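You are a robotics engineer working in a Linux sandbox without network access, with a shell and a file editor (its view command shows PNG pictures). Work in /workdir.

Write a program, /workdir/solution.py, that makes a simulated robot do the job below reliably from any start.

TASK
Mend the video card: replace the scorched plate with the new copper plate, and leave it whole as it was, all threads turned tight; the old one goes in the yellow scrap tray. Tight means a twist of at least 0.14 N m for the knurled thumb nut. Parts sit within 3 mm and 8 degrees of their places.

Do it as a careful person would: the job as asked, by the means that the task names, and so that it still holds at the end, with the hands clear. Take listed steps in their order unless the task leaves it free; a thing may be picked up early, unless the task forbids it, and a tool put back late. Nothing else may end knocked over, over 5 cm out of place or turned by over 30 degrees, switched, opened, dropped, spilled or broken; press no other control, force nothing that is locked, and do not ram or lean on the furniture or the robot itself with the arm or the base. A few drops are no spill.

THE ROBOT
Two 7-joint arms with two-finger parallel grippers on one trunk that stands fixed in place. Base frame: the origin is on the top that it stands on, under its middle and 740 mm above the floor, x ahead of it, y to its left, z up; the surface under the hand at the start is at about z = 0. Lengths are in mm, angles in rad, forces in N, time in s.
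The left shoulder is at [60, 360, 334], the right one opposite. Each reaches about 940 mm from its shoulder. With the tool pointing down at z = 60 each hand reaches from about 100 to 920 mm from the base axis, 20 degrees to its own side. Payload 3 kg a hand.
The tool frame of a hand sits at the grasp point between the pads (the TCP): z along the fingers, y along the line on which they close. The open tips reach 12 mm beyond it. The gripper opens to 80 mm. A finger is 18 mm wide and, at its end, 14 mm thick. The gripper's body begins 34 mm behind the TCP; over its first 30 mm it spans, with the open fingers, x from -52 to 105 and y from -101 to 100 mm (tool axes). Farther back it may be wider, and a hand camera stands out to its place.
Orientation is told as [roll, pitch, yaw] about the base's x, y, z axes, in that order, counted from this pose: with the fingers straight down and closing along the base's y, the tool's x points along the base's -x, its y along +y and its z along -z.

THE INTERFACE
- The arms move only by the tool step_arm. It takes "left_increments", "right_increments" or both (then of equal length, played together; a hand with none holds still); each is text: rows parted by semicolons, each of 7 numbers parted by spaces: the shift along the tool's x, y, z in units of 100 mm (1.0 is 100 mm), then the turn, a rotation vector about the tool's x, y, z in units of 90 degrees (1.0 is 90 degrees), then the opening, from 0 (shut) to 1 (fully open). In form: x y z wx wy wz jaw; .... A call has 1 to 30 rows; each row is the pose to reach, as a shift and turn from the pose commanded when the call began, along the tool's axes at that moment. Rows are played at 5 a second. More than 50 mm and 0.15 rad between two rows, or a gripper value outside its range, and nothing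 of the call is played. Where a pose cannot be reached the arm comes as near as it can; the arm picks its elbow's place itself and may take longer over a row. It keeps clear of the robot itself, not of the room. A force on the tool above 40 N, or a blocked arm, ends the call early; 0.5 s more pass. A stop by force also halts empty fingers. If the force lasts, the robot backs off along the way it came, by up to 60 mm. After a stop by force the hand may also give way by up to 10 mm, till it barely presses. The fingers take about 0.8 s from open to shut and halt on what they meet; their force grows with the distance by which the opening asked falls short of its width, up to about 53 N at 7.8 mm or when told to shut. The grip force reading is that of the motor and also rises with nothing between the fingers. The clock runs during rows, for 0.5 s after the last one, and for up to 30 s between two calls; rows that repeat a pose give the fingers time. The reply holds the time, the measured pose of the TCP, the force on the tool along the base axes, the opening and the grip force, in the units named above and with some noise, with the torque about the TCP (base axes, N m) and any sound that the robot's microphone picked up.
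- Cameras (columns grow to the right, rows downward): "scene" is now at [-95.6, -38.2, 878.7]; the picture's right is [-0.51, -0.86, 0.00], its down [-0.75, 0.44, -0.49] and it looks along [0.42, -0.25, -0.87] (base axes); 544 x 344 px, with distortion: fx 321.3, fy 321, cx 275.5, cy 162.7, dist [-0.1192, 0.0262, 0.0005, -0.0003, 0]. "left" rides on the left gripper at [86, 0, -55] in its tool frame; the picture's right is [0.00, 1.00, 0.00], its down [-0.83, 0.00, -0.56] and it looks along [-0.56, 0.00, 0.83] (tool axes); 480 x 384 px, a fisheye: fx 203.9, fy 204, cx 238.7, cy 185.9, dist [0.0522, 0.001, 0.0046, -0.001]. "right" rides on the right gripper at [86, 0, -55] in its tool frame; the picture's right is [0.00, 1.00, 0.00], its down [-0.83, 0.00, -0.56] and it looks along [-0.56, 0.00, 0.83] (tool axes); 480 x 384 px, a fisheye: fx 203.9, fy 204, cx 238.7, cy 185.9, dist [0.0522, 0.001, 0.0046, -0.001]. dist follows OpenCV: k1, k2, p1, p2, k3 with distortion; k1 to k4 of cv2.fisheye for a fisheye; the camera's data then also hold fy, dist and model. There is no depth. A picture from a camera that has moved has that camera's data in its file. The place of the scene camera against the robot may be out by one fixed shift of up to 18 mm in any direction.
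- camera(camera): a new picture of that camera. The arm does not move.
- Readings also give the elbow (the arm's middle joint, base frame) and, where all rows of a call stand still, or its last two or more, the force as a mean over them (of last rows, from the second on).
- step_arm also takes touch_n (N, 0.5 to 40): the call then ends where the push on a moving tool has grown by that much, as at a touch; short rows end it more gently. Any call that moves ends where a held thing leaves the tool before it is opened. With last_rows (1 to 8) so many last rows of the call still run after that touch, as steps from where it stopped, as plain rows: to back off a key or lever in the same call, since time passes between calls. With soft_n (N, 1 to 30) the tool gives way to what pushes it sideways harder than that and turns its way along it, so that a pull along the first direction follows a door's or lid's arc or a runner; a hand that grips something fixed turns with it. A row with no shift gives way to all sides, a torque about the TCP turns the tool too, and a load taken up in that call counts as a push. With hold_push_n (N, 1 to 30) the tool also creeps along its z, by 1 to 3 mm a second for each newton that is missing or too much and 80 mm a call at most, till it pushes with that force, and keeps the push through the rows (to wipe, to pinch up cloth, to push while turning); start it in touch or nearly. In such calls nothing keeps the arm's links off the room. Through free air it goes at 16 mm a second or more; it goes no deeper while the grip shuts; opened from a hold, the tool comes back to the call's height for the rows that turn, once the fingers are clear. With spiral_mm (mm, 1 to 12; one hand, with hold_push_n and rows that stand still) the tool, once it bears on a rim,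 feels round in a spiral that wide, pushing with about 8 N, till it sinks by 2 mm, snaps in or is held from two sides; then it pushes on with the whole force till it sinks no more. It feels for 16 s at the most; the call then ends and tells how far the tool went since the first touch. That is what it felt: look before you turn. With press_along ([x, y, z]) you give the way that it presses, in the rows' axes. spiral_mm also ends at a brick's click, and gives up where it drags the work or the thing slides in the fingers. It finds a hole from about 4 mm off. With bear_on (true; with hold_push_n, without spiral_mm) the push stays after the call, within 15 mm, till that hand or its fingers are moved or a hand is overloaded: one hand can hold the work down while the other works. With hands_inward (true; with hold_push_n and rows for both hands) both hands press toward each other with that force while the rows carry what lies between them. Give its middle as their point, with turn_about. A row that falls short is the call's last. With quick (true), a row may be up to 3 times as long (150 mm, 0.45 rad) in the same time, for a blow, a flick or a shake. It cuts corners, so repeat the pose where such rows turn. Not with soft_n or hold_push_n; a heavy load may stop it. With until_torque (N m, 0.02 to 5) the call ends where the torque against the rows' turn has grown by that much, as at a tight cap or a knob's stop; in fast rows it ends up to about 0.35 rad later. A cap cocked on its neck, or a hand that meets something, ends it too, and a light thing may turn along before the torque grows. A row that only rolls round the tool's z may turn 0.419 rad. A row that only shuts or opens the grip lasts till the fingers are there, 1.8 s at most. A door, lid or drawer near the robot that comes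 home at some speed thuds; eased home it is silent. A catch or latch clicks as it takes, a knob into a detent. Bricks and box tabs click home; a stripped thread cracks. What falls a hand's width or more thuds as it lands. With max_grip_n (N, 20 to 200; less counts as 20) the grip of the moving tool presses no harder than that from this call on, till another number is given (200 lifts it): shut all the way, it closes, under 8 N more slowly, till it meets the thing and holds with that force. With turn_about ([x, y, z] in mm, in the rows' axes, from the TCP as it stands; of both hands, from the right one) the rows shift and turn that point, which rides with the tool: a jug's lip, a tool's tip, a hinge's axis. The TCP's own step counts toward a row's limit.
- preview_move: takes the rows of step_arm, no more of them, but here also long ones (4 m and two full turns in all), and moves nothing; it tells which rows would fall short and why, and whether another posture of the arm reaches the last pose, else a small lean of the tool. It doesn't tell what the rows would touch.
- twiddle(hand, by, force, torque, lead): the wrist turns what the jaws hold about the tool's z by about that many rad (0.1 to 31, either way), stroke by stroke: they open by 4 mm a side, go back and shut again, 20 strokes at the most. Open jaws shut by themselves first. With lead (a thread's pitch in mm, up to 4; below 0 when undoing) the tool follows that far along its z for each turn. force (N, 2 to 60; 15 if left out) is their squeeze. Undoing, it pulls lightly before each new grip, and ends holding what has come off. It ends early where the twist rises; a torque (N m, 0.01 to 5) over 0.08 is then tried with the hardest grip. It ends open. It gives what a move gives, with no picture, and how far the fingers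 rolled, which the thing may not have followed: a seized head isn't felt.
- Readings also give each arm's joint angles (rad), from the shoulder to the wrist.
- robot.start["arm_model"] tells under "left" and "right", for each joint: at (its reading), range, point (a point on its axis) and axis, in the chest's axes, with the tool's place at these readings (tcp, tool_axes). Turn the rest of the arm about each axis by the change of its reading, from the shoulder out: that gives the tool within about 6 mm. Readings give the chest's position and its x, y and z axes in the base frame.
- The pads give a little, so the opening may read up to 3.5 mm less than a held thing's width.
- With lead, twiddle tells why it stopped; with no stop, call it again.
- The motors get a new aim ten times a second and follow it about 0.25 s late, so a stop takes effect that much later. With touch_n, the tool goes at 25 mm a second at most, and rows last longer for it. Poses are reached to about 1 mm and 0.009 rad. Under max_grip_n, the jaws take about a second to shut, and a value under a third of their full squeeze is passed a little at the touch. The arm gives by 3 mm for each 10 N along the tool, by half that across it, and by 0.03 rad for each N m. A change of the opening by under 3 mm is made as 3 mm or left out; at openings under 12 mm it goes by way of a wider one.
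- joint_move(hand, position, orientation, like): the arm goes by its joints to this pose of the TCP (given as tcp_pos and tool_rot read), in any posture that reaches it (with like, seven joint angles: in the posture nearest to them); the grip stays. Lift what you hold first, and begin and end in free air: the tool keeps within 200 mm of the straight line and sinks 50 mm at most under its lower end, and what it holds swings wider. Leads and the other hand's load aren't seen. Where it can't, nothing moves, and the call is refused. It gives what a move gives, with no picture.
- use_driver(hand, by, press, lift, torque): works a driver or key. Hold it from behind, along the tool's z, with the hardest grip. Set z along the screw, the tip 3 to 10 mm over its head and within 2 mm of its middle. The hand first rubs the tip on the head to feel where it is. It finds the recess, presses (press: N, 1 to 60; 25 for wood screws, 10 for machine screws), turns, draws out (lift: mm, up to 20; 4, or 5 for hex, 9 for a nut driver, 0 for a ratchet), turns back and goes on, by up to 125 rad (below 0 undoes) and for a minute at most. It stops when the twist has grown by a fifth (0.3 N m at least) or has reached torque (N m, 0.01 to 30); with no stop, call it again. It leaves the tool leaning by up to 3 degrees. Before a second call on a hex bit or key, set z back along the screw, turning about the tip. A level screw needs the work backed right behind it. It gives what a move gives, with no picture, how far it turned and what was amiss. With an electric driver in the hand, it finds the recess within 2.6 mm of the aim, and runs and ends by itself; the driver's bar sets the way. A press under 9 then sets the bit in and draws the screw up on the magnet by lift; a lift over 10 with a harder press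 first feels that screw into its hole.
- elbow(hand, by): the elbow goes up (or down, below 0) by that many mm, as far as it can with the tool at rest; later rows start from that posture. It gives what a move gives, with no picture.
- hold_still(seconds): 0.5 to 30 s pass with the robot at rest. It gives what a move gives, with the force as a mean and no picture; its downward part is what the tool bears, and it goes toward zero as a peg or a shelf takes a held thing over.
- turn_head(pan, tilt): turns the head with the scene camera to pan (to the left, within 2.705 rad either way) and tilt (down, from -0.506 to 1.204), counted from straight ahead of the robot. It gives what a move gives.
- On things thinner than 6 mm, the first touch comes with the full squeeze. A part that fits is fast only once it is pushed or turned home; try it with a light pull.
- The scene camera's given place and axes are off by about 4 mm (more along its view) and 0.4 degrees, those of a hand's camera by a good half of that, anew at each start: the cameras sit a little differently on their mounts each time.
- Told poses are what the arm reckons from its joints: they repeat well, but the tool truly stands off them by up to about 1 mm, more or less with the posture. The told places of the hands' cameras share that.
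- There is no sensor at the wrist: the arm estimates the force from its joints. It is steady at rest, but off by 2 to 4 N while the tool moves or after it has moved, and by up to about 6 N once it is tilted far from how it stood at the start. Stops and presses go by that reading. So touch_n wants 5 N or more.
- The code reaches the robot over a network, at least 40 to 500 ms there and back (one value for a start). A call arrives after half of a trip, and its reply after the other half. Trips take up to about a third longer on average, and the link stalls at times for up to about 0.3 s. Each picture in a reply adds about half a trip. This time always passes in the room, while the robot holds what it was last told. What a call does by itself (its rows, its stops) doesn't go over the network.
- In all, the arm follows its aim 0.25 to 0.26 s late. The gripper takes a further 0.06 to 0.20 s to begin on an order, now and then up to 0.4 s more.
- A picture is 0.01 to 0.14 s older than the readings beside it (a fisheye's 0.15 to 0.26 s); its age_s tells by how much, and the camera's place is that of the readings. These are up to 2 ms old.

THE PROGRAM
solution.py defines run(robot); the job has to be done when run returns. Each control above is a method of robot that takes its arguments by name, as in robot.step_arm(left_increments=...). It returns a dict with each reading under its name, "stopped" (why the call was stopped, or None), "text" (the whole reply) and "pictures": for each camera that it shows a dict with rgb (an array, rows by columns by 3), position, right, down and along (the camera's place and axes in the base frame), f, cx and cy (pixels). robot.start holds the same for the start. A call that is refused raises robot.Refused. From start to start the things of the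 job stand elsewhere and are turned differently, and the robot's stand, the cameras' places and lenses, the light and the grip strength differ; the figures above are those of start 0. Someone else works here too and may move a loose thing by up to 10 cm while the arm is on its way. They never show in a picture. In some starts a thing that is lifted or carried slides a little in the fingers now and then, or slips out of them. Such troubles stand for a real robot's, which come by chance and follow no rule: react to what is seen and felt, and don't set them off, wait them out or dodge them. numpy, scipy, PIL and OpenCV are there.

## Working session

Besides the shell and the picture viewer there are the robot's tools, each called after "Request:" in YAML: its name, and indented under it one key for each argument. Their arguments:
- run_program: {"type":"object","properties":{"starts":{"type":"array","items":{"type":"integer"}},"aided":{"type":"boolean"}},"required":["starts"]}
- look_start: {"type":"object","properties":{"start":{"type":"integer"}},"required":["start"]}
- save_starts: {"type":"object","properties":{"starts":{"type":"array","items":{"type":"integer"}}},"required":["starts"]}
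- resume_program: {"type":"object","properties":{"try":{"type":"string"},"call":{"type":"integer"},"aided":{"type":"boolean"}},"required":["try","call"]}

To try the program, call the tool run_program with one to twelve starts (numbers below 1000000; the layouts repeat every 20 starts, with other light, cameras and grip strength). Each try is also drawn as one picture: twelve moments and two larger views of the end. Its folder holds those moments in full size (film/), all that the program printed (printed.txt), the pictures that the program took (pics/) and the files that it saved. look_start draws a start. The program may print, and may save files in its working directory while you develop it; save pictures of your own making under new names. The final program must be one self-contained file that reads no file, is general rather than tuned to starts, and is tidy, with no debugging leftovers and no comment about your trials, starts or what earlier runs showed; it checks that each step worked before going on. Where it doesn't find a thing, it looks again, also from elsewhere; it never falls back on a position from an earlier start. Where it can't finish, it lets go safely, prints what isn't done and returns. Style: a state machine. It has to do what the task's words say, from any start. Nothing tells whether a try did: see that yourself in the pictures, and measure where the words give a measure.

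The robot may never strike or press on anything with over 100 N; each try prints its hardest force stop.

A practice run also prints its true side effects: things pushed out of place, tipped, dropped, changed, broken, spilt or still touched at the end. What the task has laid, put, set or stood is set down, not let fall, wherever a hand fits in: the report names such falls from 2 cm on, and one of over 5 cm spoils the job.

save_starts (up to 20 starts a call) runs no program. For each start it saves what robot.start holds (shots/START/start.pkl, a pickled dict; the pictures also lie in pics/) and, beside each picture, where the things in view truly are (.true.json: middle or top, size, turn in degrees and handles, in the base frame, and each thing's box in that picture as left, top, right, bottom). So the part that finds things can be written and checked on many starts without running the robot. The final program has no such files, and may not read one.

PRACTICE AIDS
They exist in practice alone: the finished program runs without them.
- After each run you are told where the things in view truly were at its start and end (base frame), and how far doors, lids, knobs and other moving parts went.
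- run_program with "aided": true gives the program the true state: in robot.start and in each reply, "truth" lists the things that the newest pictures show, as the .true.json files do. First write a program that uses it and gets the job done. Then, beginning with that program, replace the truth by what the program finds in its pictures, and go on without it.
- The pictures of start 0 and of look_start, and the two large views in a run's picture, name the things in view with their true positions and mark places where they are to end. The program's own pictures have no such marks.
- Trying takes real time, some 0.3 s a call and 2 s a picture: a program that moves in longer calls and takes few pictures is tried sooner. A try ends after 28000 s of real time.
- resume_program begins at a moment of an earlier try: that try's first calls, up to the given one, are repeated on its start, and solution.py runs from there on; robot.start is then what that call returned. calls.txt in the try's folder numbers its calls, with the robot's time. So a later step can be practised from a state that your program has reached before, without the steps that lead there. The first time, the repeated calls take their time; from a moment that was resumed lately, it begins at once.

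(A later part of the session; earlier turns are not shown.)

```bash
cd /workdir; cat src/70_job*
```

```text
# ----------------------------------------------------------------------------- the job

MOST_TROUBLES_IN_A_STEP = 8
MOST_TROUBLES = 30
MOST_TURNS = 14
TIGHT_TWIST = 0.17
TURNING_GRIP = 32


class State(enum.Enum):
    SURVEY = 'find the card, the tray and the copper plate'
    UNDO_NUT = 'undo the thumb nuts'
    PARK_NUT = 'take the thumb nuts off'
    PARK_COOLER = 'take the shroud and the heat sink off'
    SCRAP_OLD_PLATE = 'put the scorched plate in the tray'
    FIT_NEW_PLATE = 'fit the copper plate'
    SEAT_COOLER = 'put the heat sink and the shroud back'
    SET_NUT = 'put the thumb nuts back'
    TIGHTEN_NUT = 'turn the thumb nuts tight'
    INSPECT = 'check the card'
    RECOVER = 'put things right after a trouble'
    DONE = 'done'


PUTTING_STATES = (State.SCRAP_OLD_PLATE, State.FIT_NEW_PLATE, State.SEAT_COOLER, State.SET_NUT)


class Job:
    """The state machine. A state's method does one step and checks it; what is known then gives the next state."""

    def __init__(self, robot):
        self.robot, self.room = robot, Room()
        self.arms = {hand: Arm(robot, hand, self.room) for hand in SIDE}
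        self.hand = Handling(self.arms['right'], self.room)
        self.card, self.views = None, []
        self.shroud = Part('shroud', SHROUD, self.room)
        self.sink = Part('heat sink', SINK, self.room)
        self.old_plate = Part('scorched plate', OLD_PLATE, self.room)
        self.new_plate = Part('copper plate', NEW_PLATE, self.room)
        self.tray = Part('tray', TRAY, self.room)
        self.nuts = [Part(name, NUT, self.room) for name in ('first nut', 'second nut')]
        self.surveyed = self.inspected = False
        self.step, self.part = State.SURVEY, None
        self.trouble, self.troubles = None, []

    @property
    def arm(self):
        return self.hand.arm

    def on_card(self, z, along=0.0):
        return self.card @ level(along, 0, z)

    def is_on_stud(self, nut):
        return nut is not self.hand.carried and nut.is_at(shifted(nut.home, z=2), 8)

    def next_step(self):
        """The state that comes next, and the part that it deals with."""
        if not self.surveyed:
            return State.SURVEY, None
        if not self.new_plate.fitted:
            for nut in self.nuts:
                if not nut.is_parked():
                    return (State.UNDO_NUT if self.is_on_stud(nut) else State.PARK_NUT), nut
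            for part in (self.shroud, self.sink):
                if not part.is_parked():
                    return State.PARK_COOLER, part
            if not self.old_plate.fitted:
                return State.SCRAP_OLD_PLATE, self.old_plate
            return State.FIT_NEW_PLATE, self.new_plate
        for part in (self.sink, self.shroud):
            if not part.fitted:
                return State.SEAT_COOLER, part
        for nut in reversed(self.nuts):
            if not nut.tight:
                return (State.TIGHTEN_NUT if self.is_on_stud(nut) else State.SET_NUT), nut
        return (State.DONE if self.inspected else State.INSPECT), None

    def run(self):
        state = self.step
        while state is not State.DONE:
            self.hand.variety = 4.0 * self.troubles.count((self.step, self.part))
            try:
                getattr(self, state.name.lower())()
            except (Trouble, self.robot.Refused) as trouble:
                print(f'Trouble at "{state.value}": {trouble}.')
                self.troubles.append((self.step, self.part))
                if self.troubles.count(self.troubles[-1]) > MOST_TROUBLES_IN_A_STEP or len(self.troubles) > MOST_TROUBLES:
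                    break
                self.trouble, state = trouble, State.RECOVER
            else:
                self.step, self.part = self.next_step()
                state = self.step
        self.let_go()
        steps = list(State)
        left = [later.value for later in steps[steps.index(self.step):steps.index(State.RECOVER)]]
        print('Not done: ' + '; '.join(left) + '.' if left else 'The card is mended.')

    def let_go(self):
        """Sets down what the hand may still hold, and takes the hand away."""
        hand, arm = self.hand, self.arm
        with contextlib.suppress(Trouble, self.robot.Refused):
            if hand.carried is not None:
                self.lay_aside(self.parking_spots(hand.carried))
        with contextlib.suppress(Trouble, self.robot.Refused):
            if hand.carried is not None:
                arm.lower(arm.aim[2, 3] - 12, 6, speed=20)
                hand.release()
            hand.open_fingers()
            arm.stand_by()

    # ---- finding things

    def use(self, hand):
        """Makes one arm the working one, with the other out of its way."""
        self.arms[other(hand)].stand_by()
        self.hand.arm = self.arms[hand]

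    def head_views(self):
        yield View(self.robot.camera(camera='scene')['pictures']['scene'])
        for arm in self.arms.values():
            arm.stand_by()
        for pan, tilt in ((0, 1.2), (-0.9, 1.1), (0.9, 1.1), (0, 0.8), (-1.8, 1.1), (1.8, 1.1)):
            self.robot.turn_head(pan=pan, tilt=tilt)
            yield View(self.robot.camera(camera='scene')['pictures']['scene'])

    def calibrate(self, views, place):
        """Corrects the working camera's mount from views of the shroud; gives that one's pose, or None."""
        place, quality, shift = fit_outline(views, SHROUD, redness, place, calibrate=True)
        if quality < 0.7:
            return None
        self.arm.lens_shift = shift
        return place

    def calibrate_closely(self, views):
        """Adds views from near to those from high up; gives the shroud's pose as the near ones show it."""
        near = self.hand.look_round(self.shroud.place[:3, 3], TRAVEL_HEIGHT + 5)
        place = self.calibrate(views + near, self.shroud.place)
        if place is None:
            raise Trouble('the shroud does not show clearly')
        self.arm.calibrated = True
        return fit_outline(near, SHROUD, redness, place, reach=4.0)[0]

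    def change_hands(self, part):
        """Lets the other arm go on if it can reach a part."""
        hand, room = self.arm.hand, self.room_at_rest()
        if not any(room.can_reach(other(hand), way_up(other(hand), part.place @ grip)[::-1]) for _, grip in part.kind.grips):
            return
        self.use(other(hand))
        try:
            if not self.arm.calibrated:
                self.calibrate_closely(self.hand.look_round(self.shroud.place[:3, 3], OVERVIEW_HEIGHT))
        except Trouble:
            self.use(hand)

    def overview(self, hand, spot):
        """Looks down on a spot with one hand; gives the card's pose if it lies there."""
        self.use(hand)
        self.views = self.hand.look_round(spot, OVERVIEW_HEIGHT)
        for guess in list(SHROUD.guesses(self.views, spot, SHROUD_TOP, 200)):
            place = self.calibrate(self.views, guess)
            if place is not None:
                return at_height(place, 0)
        return None

    def find_card(self):
        for head_view in self.head_views():
            for spot in red_patches(head_view)[:1]:
                card = self.overview(min(SIDE, key=lambda hand: norm(spot - shoulder(hand))), spot)
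                if card is not None:
                    return card
        raise Trouble('the card is not to be seen')

    def room_at_rest(self):
        """The room with nothing low on the table and the arms out of each other's way."""
        room = copy.copy(self.room)
        room.low, room.joints = {}, {side: REST for side in SIDE}
        return room

    def ease(self, hand):
        """How well an arm reaches the places of the job."""
        room = self.room_at_rest()
        parts = [self.sink, self.new_plate, self.old_plate, *self.nuts]
        reached = [np.mean([room.can_stand(hand, part.place @ grip) for _, grip in part.kind.grips]) for part in parts]
        reached.append(np.mean([room.can_stand(hand, self.tray.place @ grip) for _, grip in OLD_PLATE.grips]))
        return float(np.log(np.array(reached) + 0.001).sum()) + (0.5 if hand == self.arm.hand else 0.0)

    def note_card(self, card):
        self.card = card
        self.room.work = carry(card, (40, -100, 0))[:2]
        self.room.low.update(card_solids(card))
        self.shroud.begin_at(self.on_card(SHROUD_TOP))
        self.sink.begin_at(self.on_card(FAN_TOP))
        self.old_plate.begin_at(self.on_card(SEAT_TOP))
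        self.hand.pocket = self.old_plate.home
        for nut, end in zip(self.nuts, (1, -1)):
            nut.begin_at(self.on_card(NUT_TOP, end * STUD_SPACING))

    def may_lie_at(self, part, place):
        """Whether a part would rest on something there, and no twin of it does."""
        points = carry(place, part.kind.body)
        under = max(solid.top * (solid.ground_distance(points).min() < 3)
                    for name, solid in self.room.low.items() if name != part.name)
        taken = any(nut.is_at(place, 12) for nut in self.nuts if part.kind is NUT and nut is not part)
        return -5 < points[:, 2].min() < under + 8 and not taken

    def sightings(self, part, views, near, reach):
        """Poses round a point at which views show a part, the likeliest first.

        It is taken to lie flat at a height that is known unless another pose fits clearly better.
        """
        kind, fits = part.kind, []
        heights = {round(near[2, 3]), kind.size[2], round(part.home[2, 3])}
        guesses = [guess for z in heights for guess in kind.guesses(views, near[:3, 3], z, reach)]
        for guess in [near, level(*near[:3, 3], yaw_of(near))] + guesses:
            for spread, doubt in ((LYING_FLAT, 0.0), (ANY_POSE, 0.12)):
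                place, quality = kind.fit(views, guess, spread)
                if quality > kind.sure and self.may_lie_at(part, place):
                    fits.append((doubt + 0.1 * gap(place, near)[0] / reach - quality, place))
        places = [place for _, place in cheapest_first(fits)]
        return [place for i, place in enumerate(places) if all(gap(place, better)[0] > 30 for better in places[:i])]

    def likely_places(self, part):
        """Where a part was last, then where it shows from high up."""
        yield part.place
        for centre in (part.place, self.card):
            views = self.hand.look_round(centre[:2, 3], OVERVIEW_HEIGHT)
            yield from self.sightings(part, views, part.place, 400)[:3]

    def locate(self, part):
        """Looks for a part till it shows from near."""
        for near in self.likely_places(part):
            found = self.sightings(part, self.hand.look_round(near[:2, 3], 150), near, 70)
            if found:
                place = min((way for _, way in any_way_round(part.kind, [(0, found[0])])),
                            key=lambda way: gap(way, part.place)[1])
                if part.kind is NUT and norm(place[:2, 3] - part.home[:2, 3]) < 4:
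                    place = at_height(part.home, np.clip(place[2, 3], NUT_TOP, NUT_LOOSE_TOP))
                part.put(place if tilt_of(place) > 0.12 else level(*place[:3, 3], yaw_of(place)))
                return
        raise Trouble(f'the {part.name} is not to be seen')

    def parking_spots(self, part):
        """Free places on the table for a part, as (cost, pose)."""
        step, kind = 5, part.kind
        offsets = np.arange(-510, 511, step)
        ground = carry(self.card, grid(offsets, offsets))
        free = (np.nan_to_num(colour_at(self.views, bare, ground)).max(0) > 0.5).astype(np.uint8)
        free = cv2.distanceTransform(cv2.morphologyEx(free, cv2.MORPH_CLOSE, np.ones((5, 5))), cv2.DIST_L2, 5) * step
        for solid in [solid for name, solid in self.room.low.items() if name != part.name] + self.room.tall:
            free = np.minimum(free, solid.ground_distance(ground))
        cells = np.argwhere(norm(ground - self.card[:3, 3], axis=-1)[::3, ::3] < 400) * 3
        where = ground[cells[:, 0], cells[:, 1]]
        reach = norm((where - shoulder(self.arm.hand))[:, :2], axis=-1)
        effort = (norm(where - part.place[:3, 3], axis=-1) / 30 + np.maximum(np.abs(reach - 430) - 170, 0) / 8
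                  + np.maximum(110 - self.room.tall_slack(where[:, None] + (0, 0, 90), 0), 0) / 5)
        spots = []
        for yaw in np.arange(0, max(kind.period, 0.1), math.pi / 6):
            under = cells[:, None] + np.round(carry(level(0, 0, 0, yaw), kind.underside)[:, 1::-1] / step).astype(int)
            least = free[under[..., 0], under[..., 1]].min(-1)
            cost = np.where(least < 25, np.inf, effort + np.maximum(60 - least, 0) / 4)
            for _ in range(9 if kind.period else 16):
                best = cost.argmin()
                if np.isfinite(cost[best]):
                    spots.append((cost[best], level(*where[best, :2], kind.size[2], yaw_of(self.card) + yaw)))
                    cost[norm(where - where[best], axis=-1) < 55] = np.inf
        if not spots:
            raise Trouble('there is no free place on the table')
        cheapest = min(cost for cost, _ in spots)
        return any_way_round(kind, [(cost - cheapest, spot) for cost, spot in spots])

    def tray_spots(self):
        floor = at_height(self.tray.place, TRAY_FLOOR + OLD_PLATE.size[2])
        return any_way_round(OLD_PLATE, [(0, floor), (2, floor @ level(0, 0, 0, math.pi / 4))])

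    # ---- the states

    def survey(self):
        self.room.work = None
        for arm in self.arms.values():
            arm.rise(OVERVIEW_HEIGHT + 20)
        card = self.find_card()
        tray = TRAY.find(self.views, card[:3, 3], TRAY.size[2], 450)
        plate = NEW_PLATE.find(self.views, card[:3, 3], HOLDER_TOP, 420)
        if tray is None or plate is None:
            raise Trouble('the tray or the copper plate is not to be seen')
        if (inv(card) @ tray)[1, 3] < 0:
            card = card @ level(0, 0, 0, math.pi)
        leaflet = find_leaflet(self.views, card)
        if leaflet is None:
            raise Trouble('the leaflet is not to be seen')
        self.room.tall = leaflet_solids(leaflet)
        self.tray.begin_at(tray)
        self.new_plate.begin_at(plate)
        self.note_card(card)
        best = max(SIDE, key=self.ease)
        if best != self.arm.hand and self.overview(best, card[:3, 3]) is None:
            raise Trouble('the other hand does not see the card')
        self.note_card(at_height(self.calibrate_closely(self.views), 0))
        self.surveyed = True

    def undo_nut(self):
        """Ends with the nut in the hand, so that it can't catch in its thread again."""
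        hand, arm, nut = self.hand, self.arm, self.part
        grip, stroke = hand.take_up_turning(nut, -1)
        start = arm.aim
        for _ in np.arange(0, MOST_TURNS, -stroke / (2 * math.pi)):
            squeeze = FULL_GRIP if nut.place[2, 3] < NUT_TOP + THREAD_PITCH else TURNING_GRIP
            start, whole = hand.turn(nut, start, stroke, squeeze)
            if whole and nut.place[2, 3] > NUT_LOOSE_TOP - 1:
                gripped, z = arm.aim, arm.tool[2, 3]
                if arm.move(shifted(gripped, z=5), speed=5, rest=1, touch_n=12) and arm.tool[2, 3] - z > 3:
                    nut.put(arm.tool @ inv(grip))
                    hand.lift(nut, grip)
                    return
                arm.move(gripped)
            hand.wind_back(start, stroke)
        raise Trouble('the nut does not come off')

    def lay_aside(self, spots):
        """Sets the held part down on the table and looks where it lies."""
        hand, part = self.hand, self.hand.carried
        spot = hand.bring(spots)
        hand.set_down(spot)
        part.put(level(*part.place[:2, 3], spot[2, 3], yaw_of(part.place)))
        hand.confirm(part, 12)
        part.put(part.place)

    def keep_spot_for(self, part):
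        """Marks the place where a part of the cooler is likely to be put once what lies on it is off."""
        room, low = self.room, self.room.low
        over = [self.shroud, part] + [nut for nut in self.nuts if not nut.is_parked()]
        room.low = {name: solid for name, solid in low.items() if name not in [upper.name for upper in over]}
        try:
            plans = room.plans(self.arm.hand, self.hand.skims(part, part.kind.grips, self.parking_spots(part)), 2)
        finally:
            room.low = low
        if plans:
            room.low['kept for the ' + part.name] = Box(plans[0][2][1], part.kind.size)

    def park(self, part):
        for later in (self.sink, self.shroud):
            if later is not part and not later.is_parked() and 'kept for the ' + later.name not in self.room.low:
                self.keep_spot_for(later)
        self.room.low.pop('kept for the ' + part.name, None)
        spots = self.parking_spots(part)
        if self.hand.carried is None:
            self.hand.fetch(part, spots)
        self.lay_aside(spots)

    def park_nut(self):
        self.park(self.part)

    def park_cooler(self):
        self.park(self.part)

    def scrap_old_plate(self):
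        hand, plate = self.hand, self.old_plate
        hand.fetch(plate, self.tray_spots())
        spot = hand.bring(self.tray_spots())
        hand.confirm(self.tray, 12)
        hand.set_down(spot)
        plate.put(at_height(plate.place, spot[2, 3]))
        hand.confirm(plate, 15)
        plate.fitted = True

    def fit(self, part, seats, entry, play):
        """Fetches a part and lowers it into one of its seats.

        A long part that has slid in the fingers shows well how it sits and is aimed anew; a small one is gripped anew.
        """
        hand = self.hand
        slid = hand.fetch(part, seats)
        for bound in (15, 15, 15, FIRM_HOLD) if part.kind.is_long else (FIRM_HOLD, FIRM_HOLD):
            if slid > bound:
                raise Trouble(f'the {part.name} slid in the fingers')
            seat = hand.bring(seats)
            slid = hand.slide()
            if slid <= FIRM_HOLD:
                break
        else:
            raise Trouble(f'the {part.name} keeps sliding in the fingers')
        if not hand.insert(seat, entry, play):
            raise Trouble(f'the {part.name} does not go into its place')
        hand.release()
        part.put(seat)
        hand.confirm(part, 3)
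        part.fitted = True

    def fit_new_plate(self):
        self.fit(self.new_plate, any_way_round(NEW_PLATE, [(0, self.on_card(SEAT_TOP))]), 3, 1.5)

    def seat_cooler(self):
        foot = self.part.home[2, 3] - self.part.kind.size[2]
        self.fit(self.part, [(0, self.part.home)], STUD_TOP - foot, 2.0)

    def set_nut(self):
        seats = any_way_round(NUT, [(0, at_height(self.part.home, NUT_LOOSE_TOP))])
        self.fit(self.part, seats, STUD_TOP + NUT.size[2] - NUT_LOOSE_TOP, 3.5)

    def tighten_nut(self):
        """Turns till the pads slip round the nut, which they do well before its thread would strip.

        The twist's reading drifts as the arm moves, so only the twist that goes when the fingers open counts.
        It rises and falls as the pads pass the nut's corners, so the strokes differ in length.
        """
        hand, arm, nut = self.hand, self.arm, self.part
        _, longest = hand.take_up_turning(nut, 1)
        start, turns, twists = arm.aim, 0.0, []
        while sum(twist > TIGHT_TWIST for twist in twists) < 3:
            if turns > MOST_TURNS:
                raise Trouble('the nut does not come tight')
            seated = nut.place[2, 3] < NUT_TOP + 1
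            stroke = longest - seated * (len(twists) % 3) * FLAT_ANGLE / 3
            start, whole = hand.turn(nut, start, stroke, TURNING_GRIP + 4 * max(0.0, turns - 10))
            turns += stroke / (2 * math.pi)
            gripping = arm.twist
            if whole and arm.set_jaw(TURNING_GAP):
                twists.append(gripping - arm.twist)
            hand.wind_back(start, stroke)
        print(f'The {nut.name} is tight with {sorted(twists)[-2]:.2f} N m.')
        nut.put(nut.home)
        nut.tight = True

    def inspect(self):
        views = self.hand.look_round(self.card[:3, 3], TRAVEL_HEIGHT + 15)
        for part in (*self.nuts, self.shroud):
            place, quality = part.kind.fit(views, part.home, ANY_POSE)
            if quality < part.kind.sure or norm(place[:3, 3] - part.home[:3, 3]) > 2.5:
                self.part, part.tight = part, False
                raise Trouble(f'the {part.name} does not sit as it did')
        self.inspected = True

    def work_round(self, part):
        """Where the arm has found no way with a part, it moves that to an easier place or the other arm goes on, by turns."""
        if self.step in PUTTING_STATES and self.troubles.count((self.step, part)) % 2:
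            with contextlib.suppress(NoWay):
                return self.park(part)
        return self.change_hands(part)

    def recover(self):
        hand = self.hand
        if hand.carried is not None:
            self.lay_aside(self.parking_spots(hand.carried))
        else:
            hand.open_fingers()
            if self.part is not None:
                self.locate(self.part)
                if isinstance(self.trouble, NoWay):
                    self.work_round(self.part)
        if self.part is self.old_plate:
            self.locate(self.tray)


def any_way_round(kind, targets):
    return [(cost, target @ level(0, 0, 0, yaw)) for cost, target in targets for yaw in kind.same_looks()]


def run(robot):
    Job(robot).run()
```

```bash
cd /workdir; cat dev/dry.py; cat dev/why.py; cat dev/k1.py; cat dev/tail.py; cat dev/build.sh
```

```text
"""Offline dry run of the planning for a layout."""
exec(open('/workdir/dev/t12.py').read().split("if __name__")[0])
import inspect
class Bot:
    class Refused(Exception): pass
    def __init__(s,i): s.start=pickle.load(open(f'/workdir/shots/{i}/start.pkl','rb'))
OUT=[]; SWITCH=[True]
def say(*a): OUT.append(' '.join(str(x) for x in a))
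def fam(q): return ('F+' if q[4]>1.7 else 'F-' if q[4]<-1.7 else 'n')
def play(self,rows,**o):
    tools=densify([self.tool]+[t for t,_ in rows],30,0.3)
    c=follow(self.hand,[self.joints],tools)[0]
    self.minslack=min(getattr(self,'minslack',99),self.room.slack(self.hand,c).min())
    if np.isnan(c[-1]).any():
        k=np.isnan(c[:,0]).argmax(); say('SHORT',[f.function for f in inspect.stack()[1:5]],'%d/%d'%(k,len(c)),tools[k][:3,3].round(),c[k-1] if k else self.joints)
        if k: self.joints=self.room.joints[self.hand]=c[k-1]; self.tool=tools[k-1]
        self.aim=self.tool.copy(); return False
    self.joints=self.room.joints[self.hand]=c[-1]; self.aim,self.jaw=rows[-1]; self.tool=self.aim.copy(); self.stopped=None
    return True
def hop(self,q):
    self.joints=self.room.joints[self.hand]=q; self.aim=tool_pose(self.hand,q); self.tool=self.aim.copy(); self.hops=getattr(self,'hops',0)+1; return True
Arm.play,Arm.hop,Arm.can_follow,Arm.look=play,hop,(lambda s,p:True),(lambda s:None)
Kind.fit=lambda s,v,p,*a,**k:(p,1.0)
Handling.holds=lambda s,k:True
Handling.slide=lambda s:0.0
def set_down(s,t): s.arm.move(t@inv(s.held)); s.release()
def insert(s,t,*a): s.arm.move(t@inv(s.held)); return True
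Handling.set_down,Handling.insert=set_down,insert
_lifts=Handling.lifts
def lifts(s,*a): say('HIGH'); return _lifts(s,*a)
Handling.lifts=lifts
def make(i,force=None):
    room,card,L=room_for(i); job=Job(Bot(i)); R=job.room
    def colour(views,c,points):
        p=carry(inv(card),points); m=(p[...,0]>-310)|(p[...,1]<-75); m&=(p[...,1]>-340)&(p[...,1]<400)&(p[...,0]<440)
        for f in [Box(level(10, y, 80), (210, 190, 80)) for y in (-360, 360)]: m&=f.ground_distance(points)>0
        m&=np.min([s.ground_distance(points) for s in room.tall[:1]+[Box(card,(262,86,1)),Box(tray,(104,104,1)),Box(L['copper plate']@level(39,0),(150,70,1))]],0)>0
        m&=norm(points[...,:2],axis=-1)>55
        return m[None]*1.0
    globals()['colour_at']=colour
    tray=card@level(288,121,24)
    def survey():
        for arm in job.arms.values(): arm.rise(345)
        job.use(min(SIDE,key=lambda h:norm(card[:3,3]-shoulder(h))))
        job.hand.look_round(card[:3,3],OVERVIEW_HEIGHT)
        R.tall=room.tall; job.tray.begin_at(tray); job.new_plate.begin_at(at_height(L['copper plate'],19)); job.note_card(card)
        e={h:round(job.ease(h),1) for h in SIDE}; best=force or max(SIDE,key=e.get); say(e)
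        if best!=job.arm.hand: job.use(best); job.hand.look_round(card[:3,3],OVERVIEW_HEIGHT)
        say('low views',len(job.hand.look_round(card[:3,3],TRAVEL_HEIGHT+5)))
        job.surveyed=True
    def undo():
        g,s=job.hand.take_up_turning(job.part,-1); say('stroke %.1f tilt %.2f'%(s,tilt_of(g))); a=job.arm; a.play([(t,0) for t in rolled(a.aim,s,9)])
        job.part.put(a.tool@inv(g)); job.hand.lift(job.part,g)
    def tighten():
        g,s=job.hand.take_up_turning(job.part,1); say('stroke %.1f tilt %.2f'%(s,tilt_of(g))); job.part.put(job.part.home); job.part.tight=True
    job.survey,job.undo_nut,job.tighten_nut=survey,undo,tighten
    return job,card
def dry(i,force=None,until=None,verbose=True):
    job,card=make(i,force); state=State.SURVEY; short=[]; failed=None
    while state is not State.DONE and state is not until:
        t0=time.time(); OUT.clear(); part=job.part; name=state.name+(str(job.nuts.index(part)) if 'NUT' in state.name else '')
        for a in job.arms.values(): a.hops=0; a.minslack=99
        try: getattr(job,state.name.lower())(); state,job.part=job.next_step()
        except Trouble as e:
            print(i,job.arm.hand,name,part and part.name,'TROUBLE',e,*OUT,'%.0fs'%(time.time()-t0),flush=True)
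            job.step=state; job.troubles.append((state,part))
            if job.troubles.count((state,part))>(2 if SWITCH[0] else 0) or job.hand.carried is not None: break
            for a in job.arms.values(): a.calibrated=True
            job.work_round(part); short.append('<'+job.arm.hand+'>'); continue
        line='%s %s hops %d slack %.0f %.0fs'%(name,fam(job.arm.joints),job.arm.hops,job.arm.minslack,time.time()-t0)
        if verbose: print(i,job.arm.hand,line,*OUT,rep(inv(card)@part.place)[[0,1,5]].round() if 'PARK' in name else '',flush=True)
        short.append('!'*('HIGH' in OUT)+'S'*any('SHORT' in o for o in OUT)+'%s/%d/%.0f/%.0fs'%(fam(job.arm.joints),job.arm.hops,job.arm.minslack,time.time()-t0))
    if not verbose: print(i,job.arm.hand,state.name,*short,flush=True)
    return job,card
if __name__=='__main__' and sys.argv[0].endswith('dry.py'):
    for a in sys.argv[1].split(','):
        dry(int(a.rstrip('lr')),{'l':'left','r':'right'}.get(a[-1]),verbose=len(sys.argv)>2)
exec(open("/workdir/dev/top.py").read())
def fixed_terms(R,balls,radius):
    u=balls[...,2]-radius; T={}
    T['unseen']=np.maximum(u-UNSEEN_HEIGHT,WORK_RADIUS-norm(balls[...,:2]-R.work,axis=-1)-radius); T['table']=4*(u-12); T['mast']=mast_distance(balls)-radius-7
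    for k,c in enumerate(COLUMNS): T["col%d"%k]=np.maximum(norm(balls[...,:2]-c,axis=-1)-COLUMN_KEEP_OUT,balls[...,2]-190)-radius
    for k,f in enumerate(BASE_FEET): T['foot%d'%k]=f.distance(balls)-radius-20
    for k,f in enumerate(R.tall): T['leaf%d'%k]=f.distance(balls)-radius-8
    for k,f in R.low.items(): T[k]=5*(f.distance(balls)-radius)
    return T
def worst(R,hand,q):
    if np.isnan(q).any(): return 'nan'
    balls,tcp=arm_shape(hand,q)
    own=distances(balls[NEAR_BALLS],balls[FAR_BALLS])-SELF_GAPS
    T={'q%d'%(k+1):v for k,v in enumerate(200*np.minimum(q-JOINT_LOW,JOINT_HIGH-q)-8)}; k2=sorted(T,key=T.get); T[k2[0]]=max(T[k2[0]],min(T[k2[1]]-10,9)); T['own']=own[SELF_PAIRS].min(); T['straight']=100*(q[3]-.5)
    T['partner']=((distances(balls[MOVING_BALLS],arm_shape(other(hand),R.joints[other(hand)])[0])-BALL_RADIUS).min(-1)-BALL_RADIUS[MOVING_BALLS]-25).min()
    for k,v in fixed_terms(R,balls[MOVING_BALLS],BALL_RADIUS[MOVING_BALLS]).items(): T[k+'/L%d'%BALL_LINK[MOVING_BALLS][v.argmin()]]=v.min()
    k=min(T,key=T.get); return '%s %.0f'%(k,T[k])
def why(R,hand,path,here=None):
    tools=path[:1]+densify(path,30,0.3); hs=R.hand_slack(tools)
    if hs.min()<=0:
        k=hs.argmin(); T=fixed_terms(R,carry(tools[k],BALL_CENTRE[HAND_BALLS]),BALL_RADIUS[HAND_BALLS]); n=min(T,key=lambda n:T[n].min())
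        return 'hand %s %.0f at %d/%d %s'%(n,hs.min(),k,len(tools),tools[k][:3,3].round())
    P=postures_at(hand,tools[0]) if here is None else here[None]
    if here is None:
        P=P[np.abs(P[:,2])<2.3]
        if not len(P): return 'no posture'
        s=R.slack(hand,P,True)
        if s.max()<=0: return 'start '+worst(R,hand,P[s.argmax()])+' (%.0f)'%s.max()
        P=P[s>0]
    C=follow(hand,P,tools); S=R.slack(hand,C); b=S.min(-1).argmax(); k=S[b].argmin()
    if S[b].min()<-900: b=(S>0).cumprod(1).sum(1).argmax(); k=(S[b]>0).argmin()
    return '%s %s at %d/%d %s %s (of %d)'%('OK' if S[b].min()>0 else 'path',worst(R,hand,C[b,k]),k,len(tools),tools[k][:3,3].round(),C[b,k],len(P))
LAST=[]; ALL=[]; SWITCH[0]=not sys.argv[0].endswith('why.py')
_plans=Room.plans
def plans(s,hand,options,wanted,from_here=False):
    seen=[]
    def it():
        for o in options: seen.append(o); yield o
    r=_plans(s,hand,it(),wanted,from_here)
    LAST[:]=[copy.copy(s),dict(s.low),hand,seen,s.joints[hand].copy() if from_here else None,r]; ALL.append(list(LAST)); return r
Room.plans=plans
import inspect
_play=Arm.play
def play2(self,rows,**o):
    tools=densify([self.tool]+[t for t,_ in rows],30,0.3); c=follow(self.hand,[self.joints],tools)[0]; s=self.room.slack(self.hand,c)
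    if s.min()<LOWEST[0]:
        k=s.argmin(); print('    low',[f.function for f in inspect.stack()[1:5]],worst(self.room,self.hand,c[k]),'%d/%d'%(k,len(c)),tools[k][:3,3].round(),'tilt %.2f'%tilt_of(tools[k]),c[k],'from',self.joints)
    return _play(self,rows,**o)
def explain(R,low,hand,seen,here,r,n,card):
    import collections
    R.low=low; print('  options',len(seen),'found',len(r),'here',here)
    out=[(c,why(R,hand,p,here),d) for c,p,d in seen[:400]]
    print('  ',collections.Counter(' '.join(w.split()[:2]) for c,w,d in out).most_common(8))
    out=[o for o in out if not o[1].startswith('hand')] or out
    for c,w,d in out[::max(1,len(out)//n)]:
        x=''
        if isinstance(d,tuple) and len(d)==3: x='grip %s p%.2f -> %s y%.0f'%(d[0][:2,3].round(),tilt_of(d[0]),d[1][:2,3].round(),np.degrees(yaw_of(d[1])))
        print('   %.1f'%c,w,x)
def rep(m): return np.r_[m[:3, 3], np.degrees(turn_of(m))].round(2)
LOWEST=[-3]; Arm.play=play2
if __name__=='__main__' and sys.argv[0].endswith('why.py'):
    for a in sys.argv[1].split(','):
        job,card=dry(int(a.rstrip('lr')),{'l':'left','r':'right'}.get(a[-1]),verbose=False)
        print(job.part and job.part.name)
        for R,low,hand,seen,here,r in [] if job.part is None else ALL[-int(sys.argv[3]) if len(sys.argv)>3 else -2:]: explain(R,low,hand,seen,here,r,int(sys.argv[2]) if len(sys.argv)>2 else 15,card)
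"""Which grips can stand at the fixed places of each layout."""
exec(open("/workdir/dev/why.py").read().split("if __name__")[0])
import re
def best(R,hand,tool):
    hs=R.hand_slack([tool])[0]
    if hs<=0:
        T=fixed_terms(R,carry(tool,BALL_CENTRE[HAND_BALLS]),BALL_RADIUS[HAND_BALLS]); n=min(T,key=lambda n:T[n].min()); return 'hand:%s %.0f'%(n,hs)
    P=postures_at(hand,tool)
    if not len(P): return 'no posture'
    s=R.slack(hand,P)
    if s.max()<=0: return 'stand:'+worst(R,hand,P[s.argmax()])
    return 'stand %.0f '%s.max()+why(R,hand,way_up(hand,tool)[::-1])[:44]
for a in sys.argv[1].split(','):
    i=int(a.rstrip('lr')); job,card=make(i,{'l':'left','r':'right'}.get(a[-1])); job.survey(); R=job.room; hand=job.arm.hand
    for name in sys.argv[2].split(','):
        part=getattr(job,name); low=dict(R.low)
        for n in ['first nut','second nut','shroud']+(['heat sink'] if 'plate' in name else [])+[part.name]: R.low.pop(n,None)
        print(i,hand,name,part.place[:3,3].round(),'yaw %.0f'%np.degrees(yaw_of(part.place)),'r %.0f'%norm(part.place[:2,3]-COLUMNS[int(hand=='left')]))
        for (c,g),k in zip(part.kind.grips,itertools.product(part.kind.holds,np.degrees(part.kind.same_looks()).round())):
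            t=part.place@g
            b=best(R,hand,t)
            if job.hand.clears_rim(t) and not re.match(r'hand:\S+ -[1-9][0-9]',b): print('   ',k[0],int(k[1]),b)
        R.low=low


# ---- development tracing
import pickle, time, traceback
np.set_printoptions(linewidth=220, suppress=True, precision=2)
FITS, LOG, TR = [], [], open('trace.txt', 'w')
def rep(m): return np.r_[m[:3, 3], np.degrees(turn_of(m))].round(2)
def trace(*a): print(*a, file=TR, flush=True)
class Spy:
    def __init__(self, robot):
        self.r, self.start, self.Refused, self.n, self.clock, self.truth = robot, robot.start, robot.Refused, 0, 0, {}
        self.cpu = time.process_time()
    def __getattr__(self, name):
        f = getattr(self.r, name)
        def call(**k):
            self.n += 1
            if self.clock > TIME_CAP: raise SystemError('time cap')
            t_before = self.clock + time.process_time() - self.cpu
            try: r = f(**k)
            except self.Refused as e:
                trace('   #%d' % self.n, name, 'REFUSED', np.array(k.get('like', [])), np.array(k.get('position', [])), str(e)[:200]); raise
            self.clock = r.get('clock', self.clock); self.cpu = time.process_time()
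            T = r.get('truth') or []
            T = [t for t in (T if isinstance(T, list) else T['things']) if 'centre' in t]
            if name == 'camera':
                arm = JOB.arms.get(k['camera'])
                LOG.append(dict(n=self.n, cam=k['camera'], pic=r['pictures'][k['camera']], truth=T, state=STATE[0], tool=arm and arm.tool.copy(), width=arm and arm.width, shift=arm and arm.lens_shift.copy(), white=arm and np.median(arm.whites, 0)))
                trace('   #%d picture %d' % (self.n, len(LOG) - 1), '; '.join('%s %s y%s t%s' % (t['name'].split()[0] if 'plate' in t['name'] else t['name'].split()[-1], t['centre'], t['yaw'], t['tilt']) for t in T if any(w in t['name'] for w in WATCH[0])))
            elif name == 'preview_move':
                if 'short' in r['text']: trace('   #%d preview' % self.n, r['text'][:230])
            else:
                h = k.get('hand') or ('left' if 'left_increments' in k else 'right')
                opt = {a: b for a, b in k.items() if 'incr' not in a and a not in ('hand', 'position', 'orientation', 'like', 'press_along')}
                rows = k.get(h + '_increments', '').count(';') + 1
                extra = ' | '.join(l for l in r['text'].split('\n') if not l.startswith(('left', 'right', 'chest', 'head', 'clock')))[:260]
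                trace('   #%d t%.0f %s %s' % (self.n, self.clock, h[0], 'rows%d' % rows if name == 'step_arm' else name), opt or '', r[h + '_tcp_pos'], r[h + '_tool_rot'], 'F', r[h + '_force'], 'Mz', r[h + '_moment'][2], 'w', r[h + '_grip_width'], np.array(r[h + '_joint angles']), 'dev %.2f' % np.abs(np.array(k['like']) - r[h + '_joint angles']).max() if name == 'joint_move' else '', extra)
            return r
        return call
STATE, WATCH = [''], [()]
def wrap_method(cls, name, before=None, after=None):
    f = getattr(cls, name)
    def g(self, *a, **k):
        if before: before(self, *a, **k)
        t0 = time.process_time()
        r = f(self, *a, **k)
        if after: after(self, r, time.process_time() - t0, *a, **k)
        return r
    setattr(cls, name, g)
for _s in State:
    if hasattr(Job, _s.name.lower()):
        def _b(self, _s=_s):
            STATE[0] = _s.name; trace('==', _s.name, self.part and self.part.name, self.arm.hand, 't%.0f' % self.robot.clock)
            if _s.name == 'RECOVER': return
            WATCH[0] = ('nut',) if 'NUT' in _s.name else ('shroud', 'sink', 'fan') if 'COOLER' in _s.name else ('scorched', 'tray') if 'OLD' in _s.name else ('copper',) if 'NEW' in _s.name else ()
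        wrap_method(Job, _s.name.lower(), _b)
KINDS = {id(v): k for k, v in globals().items() if isinstance(v, Kind)}
wrap_method(Kind, 'fit', after=lambda s, r, t, views, place, *a, **k: (trace('  fit', KINDS[id(s)], len(views), rep(r[0]), 'q%.2f' % r[1], 'moved', rep(inv(place) @ r[0])), FITS.append((KINDS[id(s)], len(LOG), len(views), place, a, r))))
wrap_method(Room, 'plans', after=lambda s, r, t, *a, **k: trace('  plans', len(r), '%.1fs' % t, *([r[0][0], 'slack %.1f' % s.slack_along(a[0], [r[0][0]], r[0][1][:1] + densify(r[0][1], 30, 0.3))[0]] if r else [])))
wrap_method(Handling, 'slide', after=lambda s, r, t: trace('  slide %.2f' % r, rep(s.held)))
wrap_method(Handling, 'insert', after=lambda s, r, t, target, *a: trace('  insert', r, 'over %.2f' % s.height_over(target), rep(inv(target) @ s.arm.tool @ s.held)))
wrap_method(Job, 'calibrate', after=lambda s, r, t, *a: trace('  calibrated', r is not None and rep(r), s.arm.lens_shift * [1, 1, 1, 1000, 1000, 1000]))
wrap_method(Job, 'ease', after=lambda s, r, t, h: trace('  ease', h, round(r, 1), '%.1fs' % t))
_leaf = find_leaflet
def find_leaflet(views, card):
    r = _leaf(views, card); trace('  leaflet', None if r is None else rep(r @ level(0, 96.5))); return r
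_print = print
def print(*a, **k):
    _print(*a, **k)
    if 'file' not in k: _print('PRINT', *a, file=TR, flush=True)
def run(robot):
    global JOB
    spy = Spy(robot); JOB = Job(spy)
    try: JOB.run()
    except Exception:
        trace(traceback.format_exc()); _print(traceback.format_exc()[-600:])
    finally:
        pickle.dump(LOG, open('log.pkl', 'wb')); pickle.dump(FITS, open('fits.pkl', 'wb')); _print('end t%.0f calls %d' % (spy.clock, spy.n))
MOST_TROUBLES_IN_A_STEP = 4
TIME_CAP = 1700
#!/bin/bash
# build.sh dev|final [extra files]
cd /workdir; mode=$1; shift
if [ $mode = final ]; then cat src/*.py > solution.py; else cat src/*.py dev/tail.py "$@" > solution.py; fi
python3 -m py_compile solution.py && wc -l solution.py
```

```bash
cd /workdir; grep -n "^==\|slide\|PRINT\|insert\|plans\|preview" runs/029_start58/trace.txt | cut -c1-200 | head -70; ls runs/029_start58 | head -30
```

```text
1:== SURVEY None right t0
10:  plans 6 0.0s [-0.09 -1.17  0.37  2.91  0.35  1.38 -0.01] slack 16.5
36:  plans 5 0.1s [-1.56 -0.22  1.52  2.76 -2.61 -0.44 -0.09] slack 18.5
51:== UNDO_NUT first nut right t86
52:  plans 15 1.3s [ 1.37 -0.37 -1.69  2.75  2.72 -0.5   1.39] slack 9.0
118:  slide 3.03 [   0.15   -0.     -9.   -176.12  -23.19   17.6 ]
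119:== PARK_NUT first nut right t308
120:  plans 0 0.0s
121:  plans 4 2.5s [ 1.79  0.38 -1.4   2.7  -2.73 -0.49  1.59] slack 1.3
122:  plans 12 0.9s [ 1.95 -0.36 -1.94  2.79  2.37 -0.56  0.49] slack 9.0
130:== UNDO_NUT second nut right t324
131:  plans 22 8.5s [ 1.87  0.19 -1.47  2.74 -2.66 -0.42 -0.17] slack 9.0
205:  slide 0.61 [  0.     0.    -8.   118.68 135.33   0.  ]
206:== PARK_NUT second nut right t506
207:  plans 0 0.0s
208:  plans 29 2.0s [ 1.33  0.12 -0.86  2.76 -2.85 -0.31 -1.51] slack 9.0
216:== PARK_COOLER shroud right t521
217:  plans 0 0.0s
218:  plans 2 3.6s [ 1.79  0.38 -1.4   2.7  -2.73 -0.49  1.59] slack 1.3
231:  slide 1.39 [  36.64    0.     10.14 -179.11    0.    -17.88]
232:  plans 0 1.3s
234:  plans 6 0.5s [ 2.31 -0.03 -1.33  2.74  0.26  0.53  0.75] slack 40.8
253:== PARK_COOLER heat sink right t603
254:  plans 0 0.0s
255:  plans 0 0.0s
256:PRINT Trouble at "take the shroud and the heat sink off": the arm found no way.
257:== RECOVER heat sink right t603
259:  plans 15 0.1s [ 1.01 -0.26 -0.7   2.86  2.79 -0.5  -1.93] slack 6.1
307:  plans 0 0.2s
309:== PARK_COOLER heat sink right t660
310:  plans 0 0.8s
311:  plans 0 0.1s
312:PRINT Trouble at "take the shroud and the heat sink off": the arm found no way.
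313:== RECOVER heat sink right t660
315:  plans 18 0.1s [-0.58 -0.24  0.8   2.83 -2.79 -0.51 -2.89] slack 5.5
347:  plans 0 0.2s
349:== PARK_COOLER heat sink right t727
350:  plans 0 0.0s
351:  plans 0 0.0s
352:PRINT Trouble at "take the shroud and the heat sink off": the arm found no way.
353:== RECOVER heat sink right t727
355:  plans 12 0.1s [-0.81 -0.3   0.8   2.88 -2.7  -0.52 -3.21] slack 1.0
391:  plans 0 0.2s
393:== PARK_COOLER heat sink right t786
394:  plans 0 0.0s
395:  plans 0 0.0s
396:PRINT Trouble at "take the shroud and the heat sink off": the arm found no way.
397:== RECOVER heat sink right t786
399:  plans 10 0.1s [-0.81 -0.3   0.8   2.87 -2.7  -0.52 -3.21] slack 1.0
435:  plans 0 0.2s
437:== PARK_COOLER heat sink right t856
438:  plans 0 0.0s
439:  plans 0 0.0s
440:PRINT Trouble at "take the shroud and the heat sink off": the arm found no way.
443:PRINT Not done: take the shroud and the heat sink off; put the scorched plate in the tray; fit the copper plate; put the heat sink and the shroud back; put the thumb nuts back; turn the thumb nuts
calls.txt
film
film.png
fits.pkl
log.pkl
pics
printed.txt
solution.py
trace.txt
```

```bash
cd /workdir; export OMP_NUM_THREADS=1; timeout 500 python3 dev/k1.py 18r,18l sink,new_plate,old_plate 2>&1 | cut -c1-150
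```

```text
18 right sink [ 245. -330.   48.] yaw -90 r 181
    (7, 24, 24, 0.25) 180 hand:col0 -5
    (13, 24, 36, 0.3) 180 stand 4 OK q6 0 at 0/5 [ 281. -281.  115.] [-1.42 -0
    (19, 24, 48, 0.35) 180 hand:stud -1 -2
18 right new_plate [ 179. -531.   19.] yaw -99 r 210
    (0, 4.5, 0, 0.0) 0 stand 35 OK q4 22 at 4/6 [ 179. -531.   53.] [-1.38  
    (0, 4.5, 0, 0.0) 90 stand 34 OK q5 23 at 0/6 [ 194. -553.  115.] [-2.2   
    (0, 4.5, 0, 0.0) 180 stand 41 OK q7 11 at 5/6 [ 179. -531.   26.] [-0.7   
    (0, 4.5, 0, 0.0) 270 stand 34 OK q4 23 at 4/6 [ 179. -531.   53.] [-1.38  
    (5, 4.5, 0, 0.2) 0 stand 42 start q4 9 (-3)
    (5, 4.5, 0, 0.2) 90 stand 45 start q6 -3 (-3)
    (5, 4.5, 0, 0.2) 180 stand 27 OK q5 9 at 0/6 [ 194. -553.  115.] [ 1.12  0
    (5, 4.5, 0, 0.2) 270 stand 20 OK q5 9 at 5/6 [ 179. -531.   28.] [-2.03  0
    (10, 4.5, 0, 0.4) 0 stand 14 OK q4 10 at 4/6 [ 179. -531.   55.] [ 0.82  
    (10, 4.5, 0, 0.4) 90 stand 15 OK q4 9 at 4/6 [ 179. -531.   55.] [ 1.28  1
    (10, 4.5, 0, 0.4) 180 stand 13 path own -12 at 4/6 [ 179. -531.   55.] [-2.
    (10, 4.5, 0, 0.4) 270 stand 8 path own -9 at 4/6 [ 179. -531.   55.] [ 0.6
    (14, 4.5, 0, 0.5) 0 stand 25 OK q4 22 at 4/6 [ 179. -531.   55.] [-2.4  -
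    (14, 4.5, 0, 0.5) 90 stand 25 OK q4 19 at 4/6 [ 179. -531.   55.] [ 1.29  
    (14, 4.5, 0, 0.5) 180 stand 4 path own -12 at 4/6 [ 179. -531.   55.] [ 0.
    (14, 4.5, 0, 0.5) 270 stand 2 path own -8 at 4/6 [ 179. -531.   55.] [ 0.4
    (17, 4.5, 0, 0.58) 0 stand 35 OK q4 32 at 4/6 [ 179. -531.   55.] [-2.49 -
    (17, 4.5, 0, 0.58) 90 stand 33 OK q4 28 at 4/6 [ 179. -531.   55.] [ 1.25  
    (17, 4.5, 0, 0.58) 180 stand:col0/L5 -5
    (17, 4.5, 0, 0.58) 270 hand:col0 -2
    (19, 4.5, 0, 0.65) 0 stand 45 OK q4 41 at 4/6 [ 179. -531.   55.] [ 0.59  
    (19, 4.5, 0, 0.65) 90 stand 37 OK leaf0/L4 33 at 5/6 [ 179. -531.   29.] [-
    (19, 4.5, 0, 0.65) 180 hand:col0 -3
    (19, 4.5, 0, 0.65) 270 hand:col0 -6
    (21, 4.5, 0, 0.72) 0 stand 53 OK q4 49 at 4/6 [ 179. -531.   55.] [ 0.5   
    (21, 4.5, 0, 0.72) 90 stand 40 OK leaf0/L4 35 at 5/6 [ 179. -531.   29.] [ 
    (21, 4.5, 0, 0.72) 180 hand:col0 -6
    (21, 4.5, 0, 0.72) 270 hand:col0 -9
    (18, 3, 8, 0.3) 0 stand 26 OK q4 9 at 3/6 [ 183. -546.   69.] [ 0.93  1
    (18, 3, 8, 0.3) 90 stand 28 OK q4 9 at 0/6 [ 199. -549.  115.] [ 1.27  1
    (18, 3, 8, 0.3) 180 stand 12 path own -8 at 4/6 [ 180. -523.   56.] [ 0.4
    (18, 3, 8, 0.3) 270 stand 7 path own -5 at 4/6 [ 171. -530.   56.] [ 0.7
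    (18, 3, -8, -0.3) 0 stand 12 path own -8 at 4/6 [ 180. -523.   56.] [ 0.4
    (18, 3, -8, -0.3) 90 stand 7 path own -5 at 4/6 [ 171. -530.   56.] [ 0.7
    (18, 3, -8, -0.3) 180 stand 27 OK q4 9 at 3/6 [ 183. -546.   69.] [ 0.9   1
    (18, 3, -8, -0.3) 270 stand 28 OK q4 9 at 0/6 [ 199. -549.  115.] [ 1.28  1
    (20, 3, 8, 0.45) 0 stand 24 OK q4 20 at 4/6 [ 178. -539.   56.] [ 0.76  
    (20, 3, 8, 0.45) 90 stand 23 OK q4 17 at 4/6 [ 187. -532.   56.] [ 1.26  
    (20, 3, 8, 0.45) 180 stand 2 path own -16 at 4/6 [ 180. -523.   56.] [ 0.
    (20, 3, 8, 0.45) 270 hand:col0 -1
18 right old_plate [ 245. -330.   20.] yaw -90 r 181
    (17, 4.5, 0, 0.58) 180 hand:stud -1 -17
    (19, 4.5, 0, 0.65) 0 hand:stud 1 -46
    (19, 4.5, 0, 0.65) 180 hand:stud -1 -46
    (21, 4.5, 0, 0.72) 0 hand:stud 1 -75
    (21, 4.5, 0, 0.72) 180 hand:stud -1 -75
    (18, 3, 8, 0.3) 90 stand 4 OK col0/L7 4 at 5/6 [ 253. -330.   31.] [ 1.
    (18, 3, -8, -0.3) 270 stand 5 path q4 -8 at 2/6 [ 270. -327.   83.] [ 2.24
    (20, 3, 8, 0.45) 90 stand 18 OK q4 13 at 4/6 [ 253. -330.   57.] [ 1.96  
    (20, 3, 8, 0.45) 180 hand:col0 -7
18 left sink [ 245. -330.   48.] yaw -90 r 707
    (7, 24, 24, 0.25) 180 hand:col0 -5
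    (13, 24, 36, 0.3) 180 stand 4 OK col0/L7 4 at 0/4 [ 245. -294.  115.] [ 1.
    (19, 24, 48, 0.35) 180 hand:stud -1 -2
18 left new_plate [ 179. -531.   19.] yaw -99 r 892
    (0, 4.5, 0, 0.0) 0 no posture
    (0, 4.5, 0, 0.0) 90 no posture
    (0, 4.5, 0, 0.0) 180 no posture
    (0, 4.5, 0, 0.0) 270 no posture
    (5, 4.5, 0, 0.2) 0 no posture
    (5, 4.5, 0, 0.2) 90 no posture
    (5, 4.5, 0, 0.2) 180 no posture
    (5, 4.5, 0, 0.2) 270 no posture
    (10, 4.5, 0, 0.4) 0 no posture
    (10, 4.5, 0, 0.4) 90 no posture
    (10, 4.5, 0, 0.4) 180 no posture
    (10, 4.5, 0, 0.4) 270 no posture
    (14, 4.5, 0, 0.5) 0 no posture
    (14, 4.5, 0, 0.5) 90 no posture
    (14, 4.5, 0, 0.5) 180 no posture
    (14, 4.5, 0, 0.5) 270 no posture
    (17, 4.5, 0, 0.58) 0 no posture
    (17, 4.5, 0, 0.58) 90 no posture
    (17, 4.5, 0, 0.58) 180 no posture
    (17, 4.5, 0, 0.58) 270 hand:col0 -2
    (19, 4.5, 0, 0.65) 0 no posture
    (19, 4.5, 0, 0.65) 90 no posture
    (19, 4.5, 0, 0.65) 180 hand:col0 -3
    (19, 4.5, 0, 0.65) 270 hand:col0 -6
    (21, 4.5, 0, 0.72) 0 no posture
    (21, 4.5, 0, 0.72) 90 no posture
    (21, 4.5, 0, 0.72) 180 hand:col0 -6
    (21, 4.5, 0, 0.72) 270 hand:col0 -9
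    (18, 3, 8, 0.3) 0 no posture
    (18, 3, 8, 0.3) 90 no posture
    (18, 3, 8, 0.3) 180 no posture
    (18, 3, 8, 0.3) 270 no posture
    (18, 3, -8, -0.3) 0 no posture
    (18, 3, -8, -0.3) 90 no posture
    (18, 3, -8, -0.3) 180 no posture
    (18, 3, -8, -0.3) 270 no posture
    (20, 3, 8, 0.45) 0 no posture
    (20, 3, 8, 0.45) 90 no posture
    (20, 3, 8, 0.45) 180 no posture
    (20, 3, 8, 0.45) 270 hand:col0 -1
18 left old_plate [ 245. -330.   20.] yaw -90 r 707
    (17, 4.5, 0, 0.58) 180 hand:stud -1 -17
    (19, 4.5, 0, 0.65) 0 hand:stud 1 -46
    (19, 4.5, 0, 0.65) 180 hand:stud -1 -46
    (21, 4.5, 0, 0.72) 0 hand:stud 1 -75
    (21, 4.5, 0, 0.72) 180 hand:stud -1 -75
    (18, 3, 8, 0.3) 90 stand 4 path unseen/L3 -14 at 4/5 [ 253. -330.   31.
    (18, 3, -8, -0.3) 270 stand 5 path unseen/L3 -23 at 4/5 [ 253. -330.   31.
    (20, 3, 8, 0.45) 90 stand 17 OK unseen/L3 6 at 4/5 [ 253. -330.   32.] [ 
    (20, 3, 8, 0.45) 180 hand:col0 -7
```

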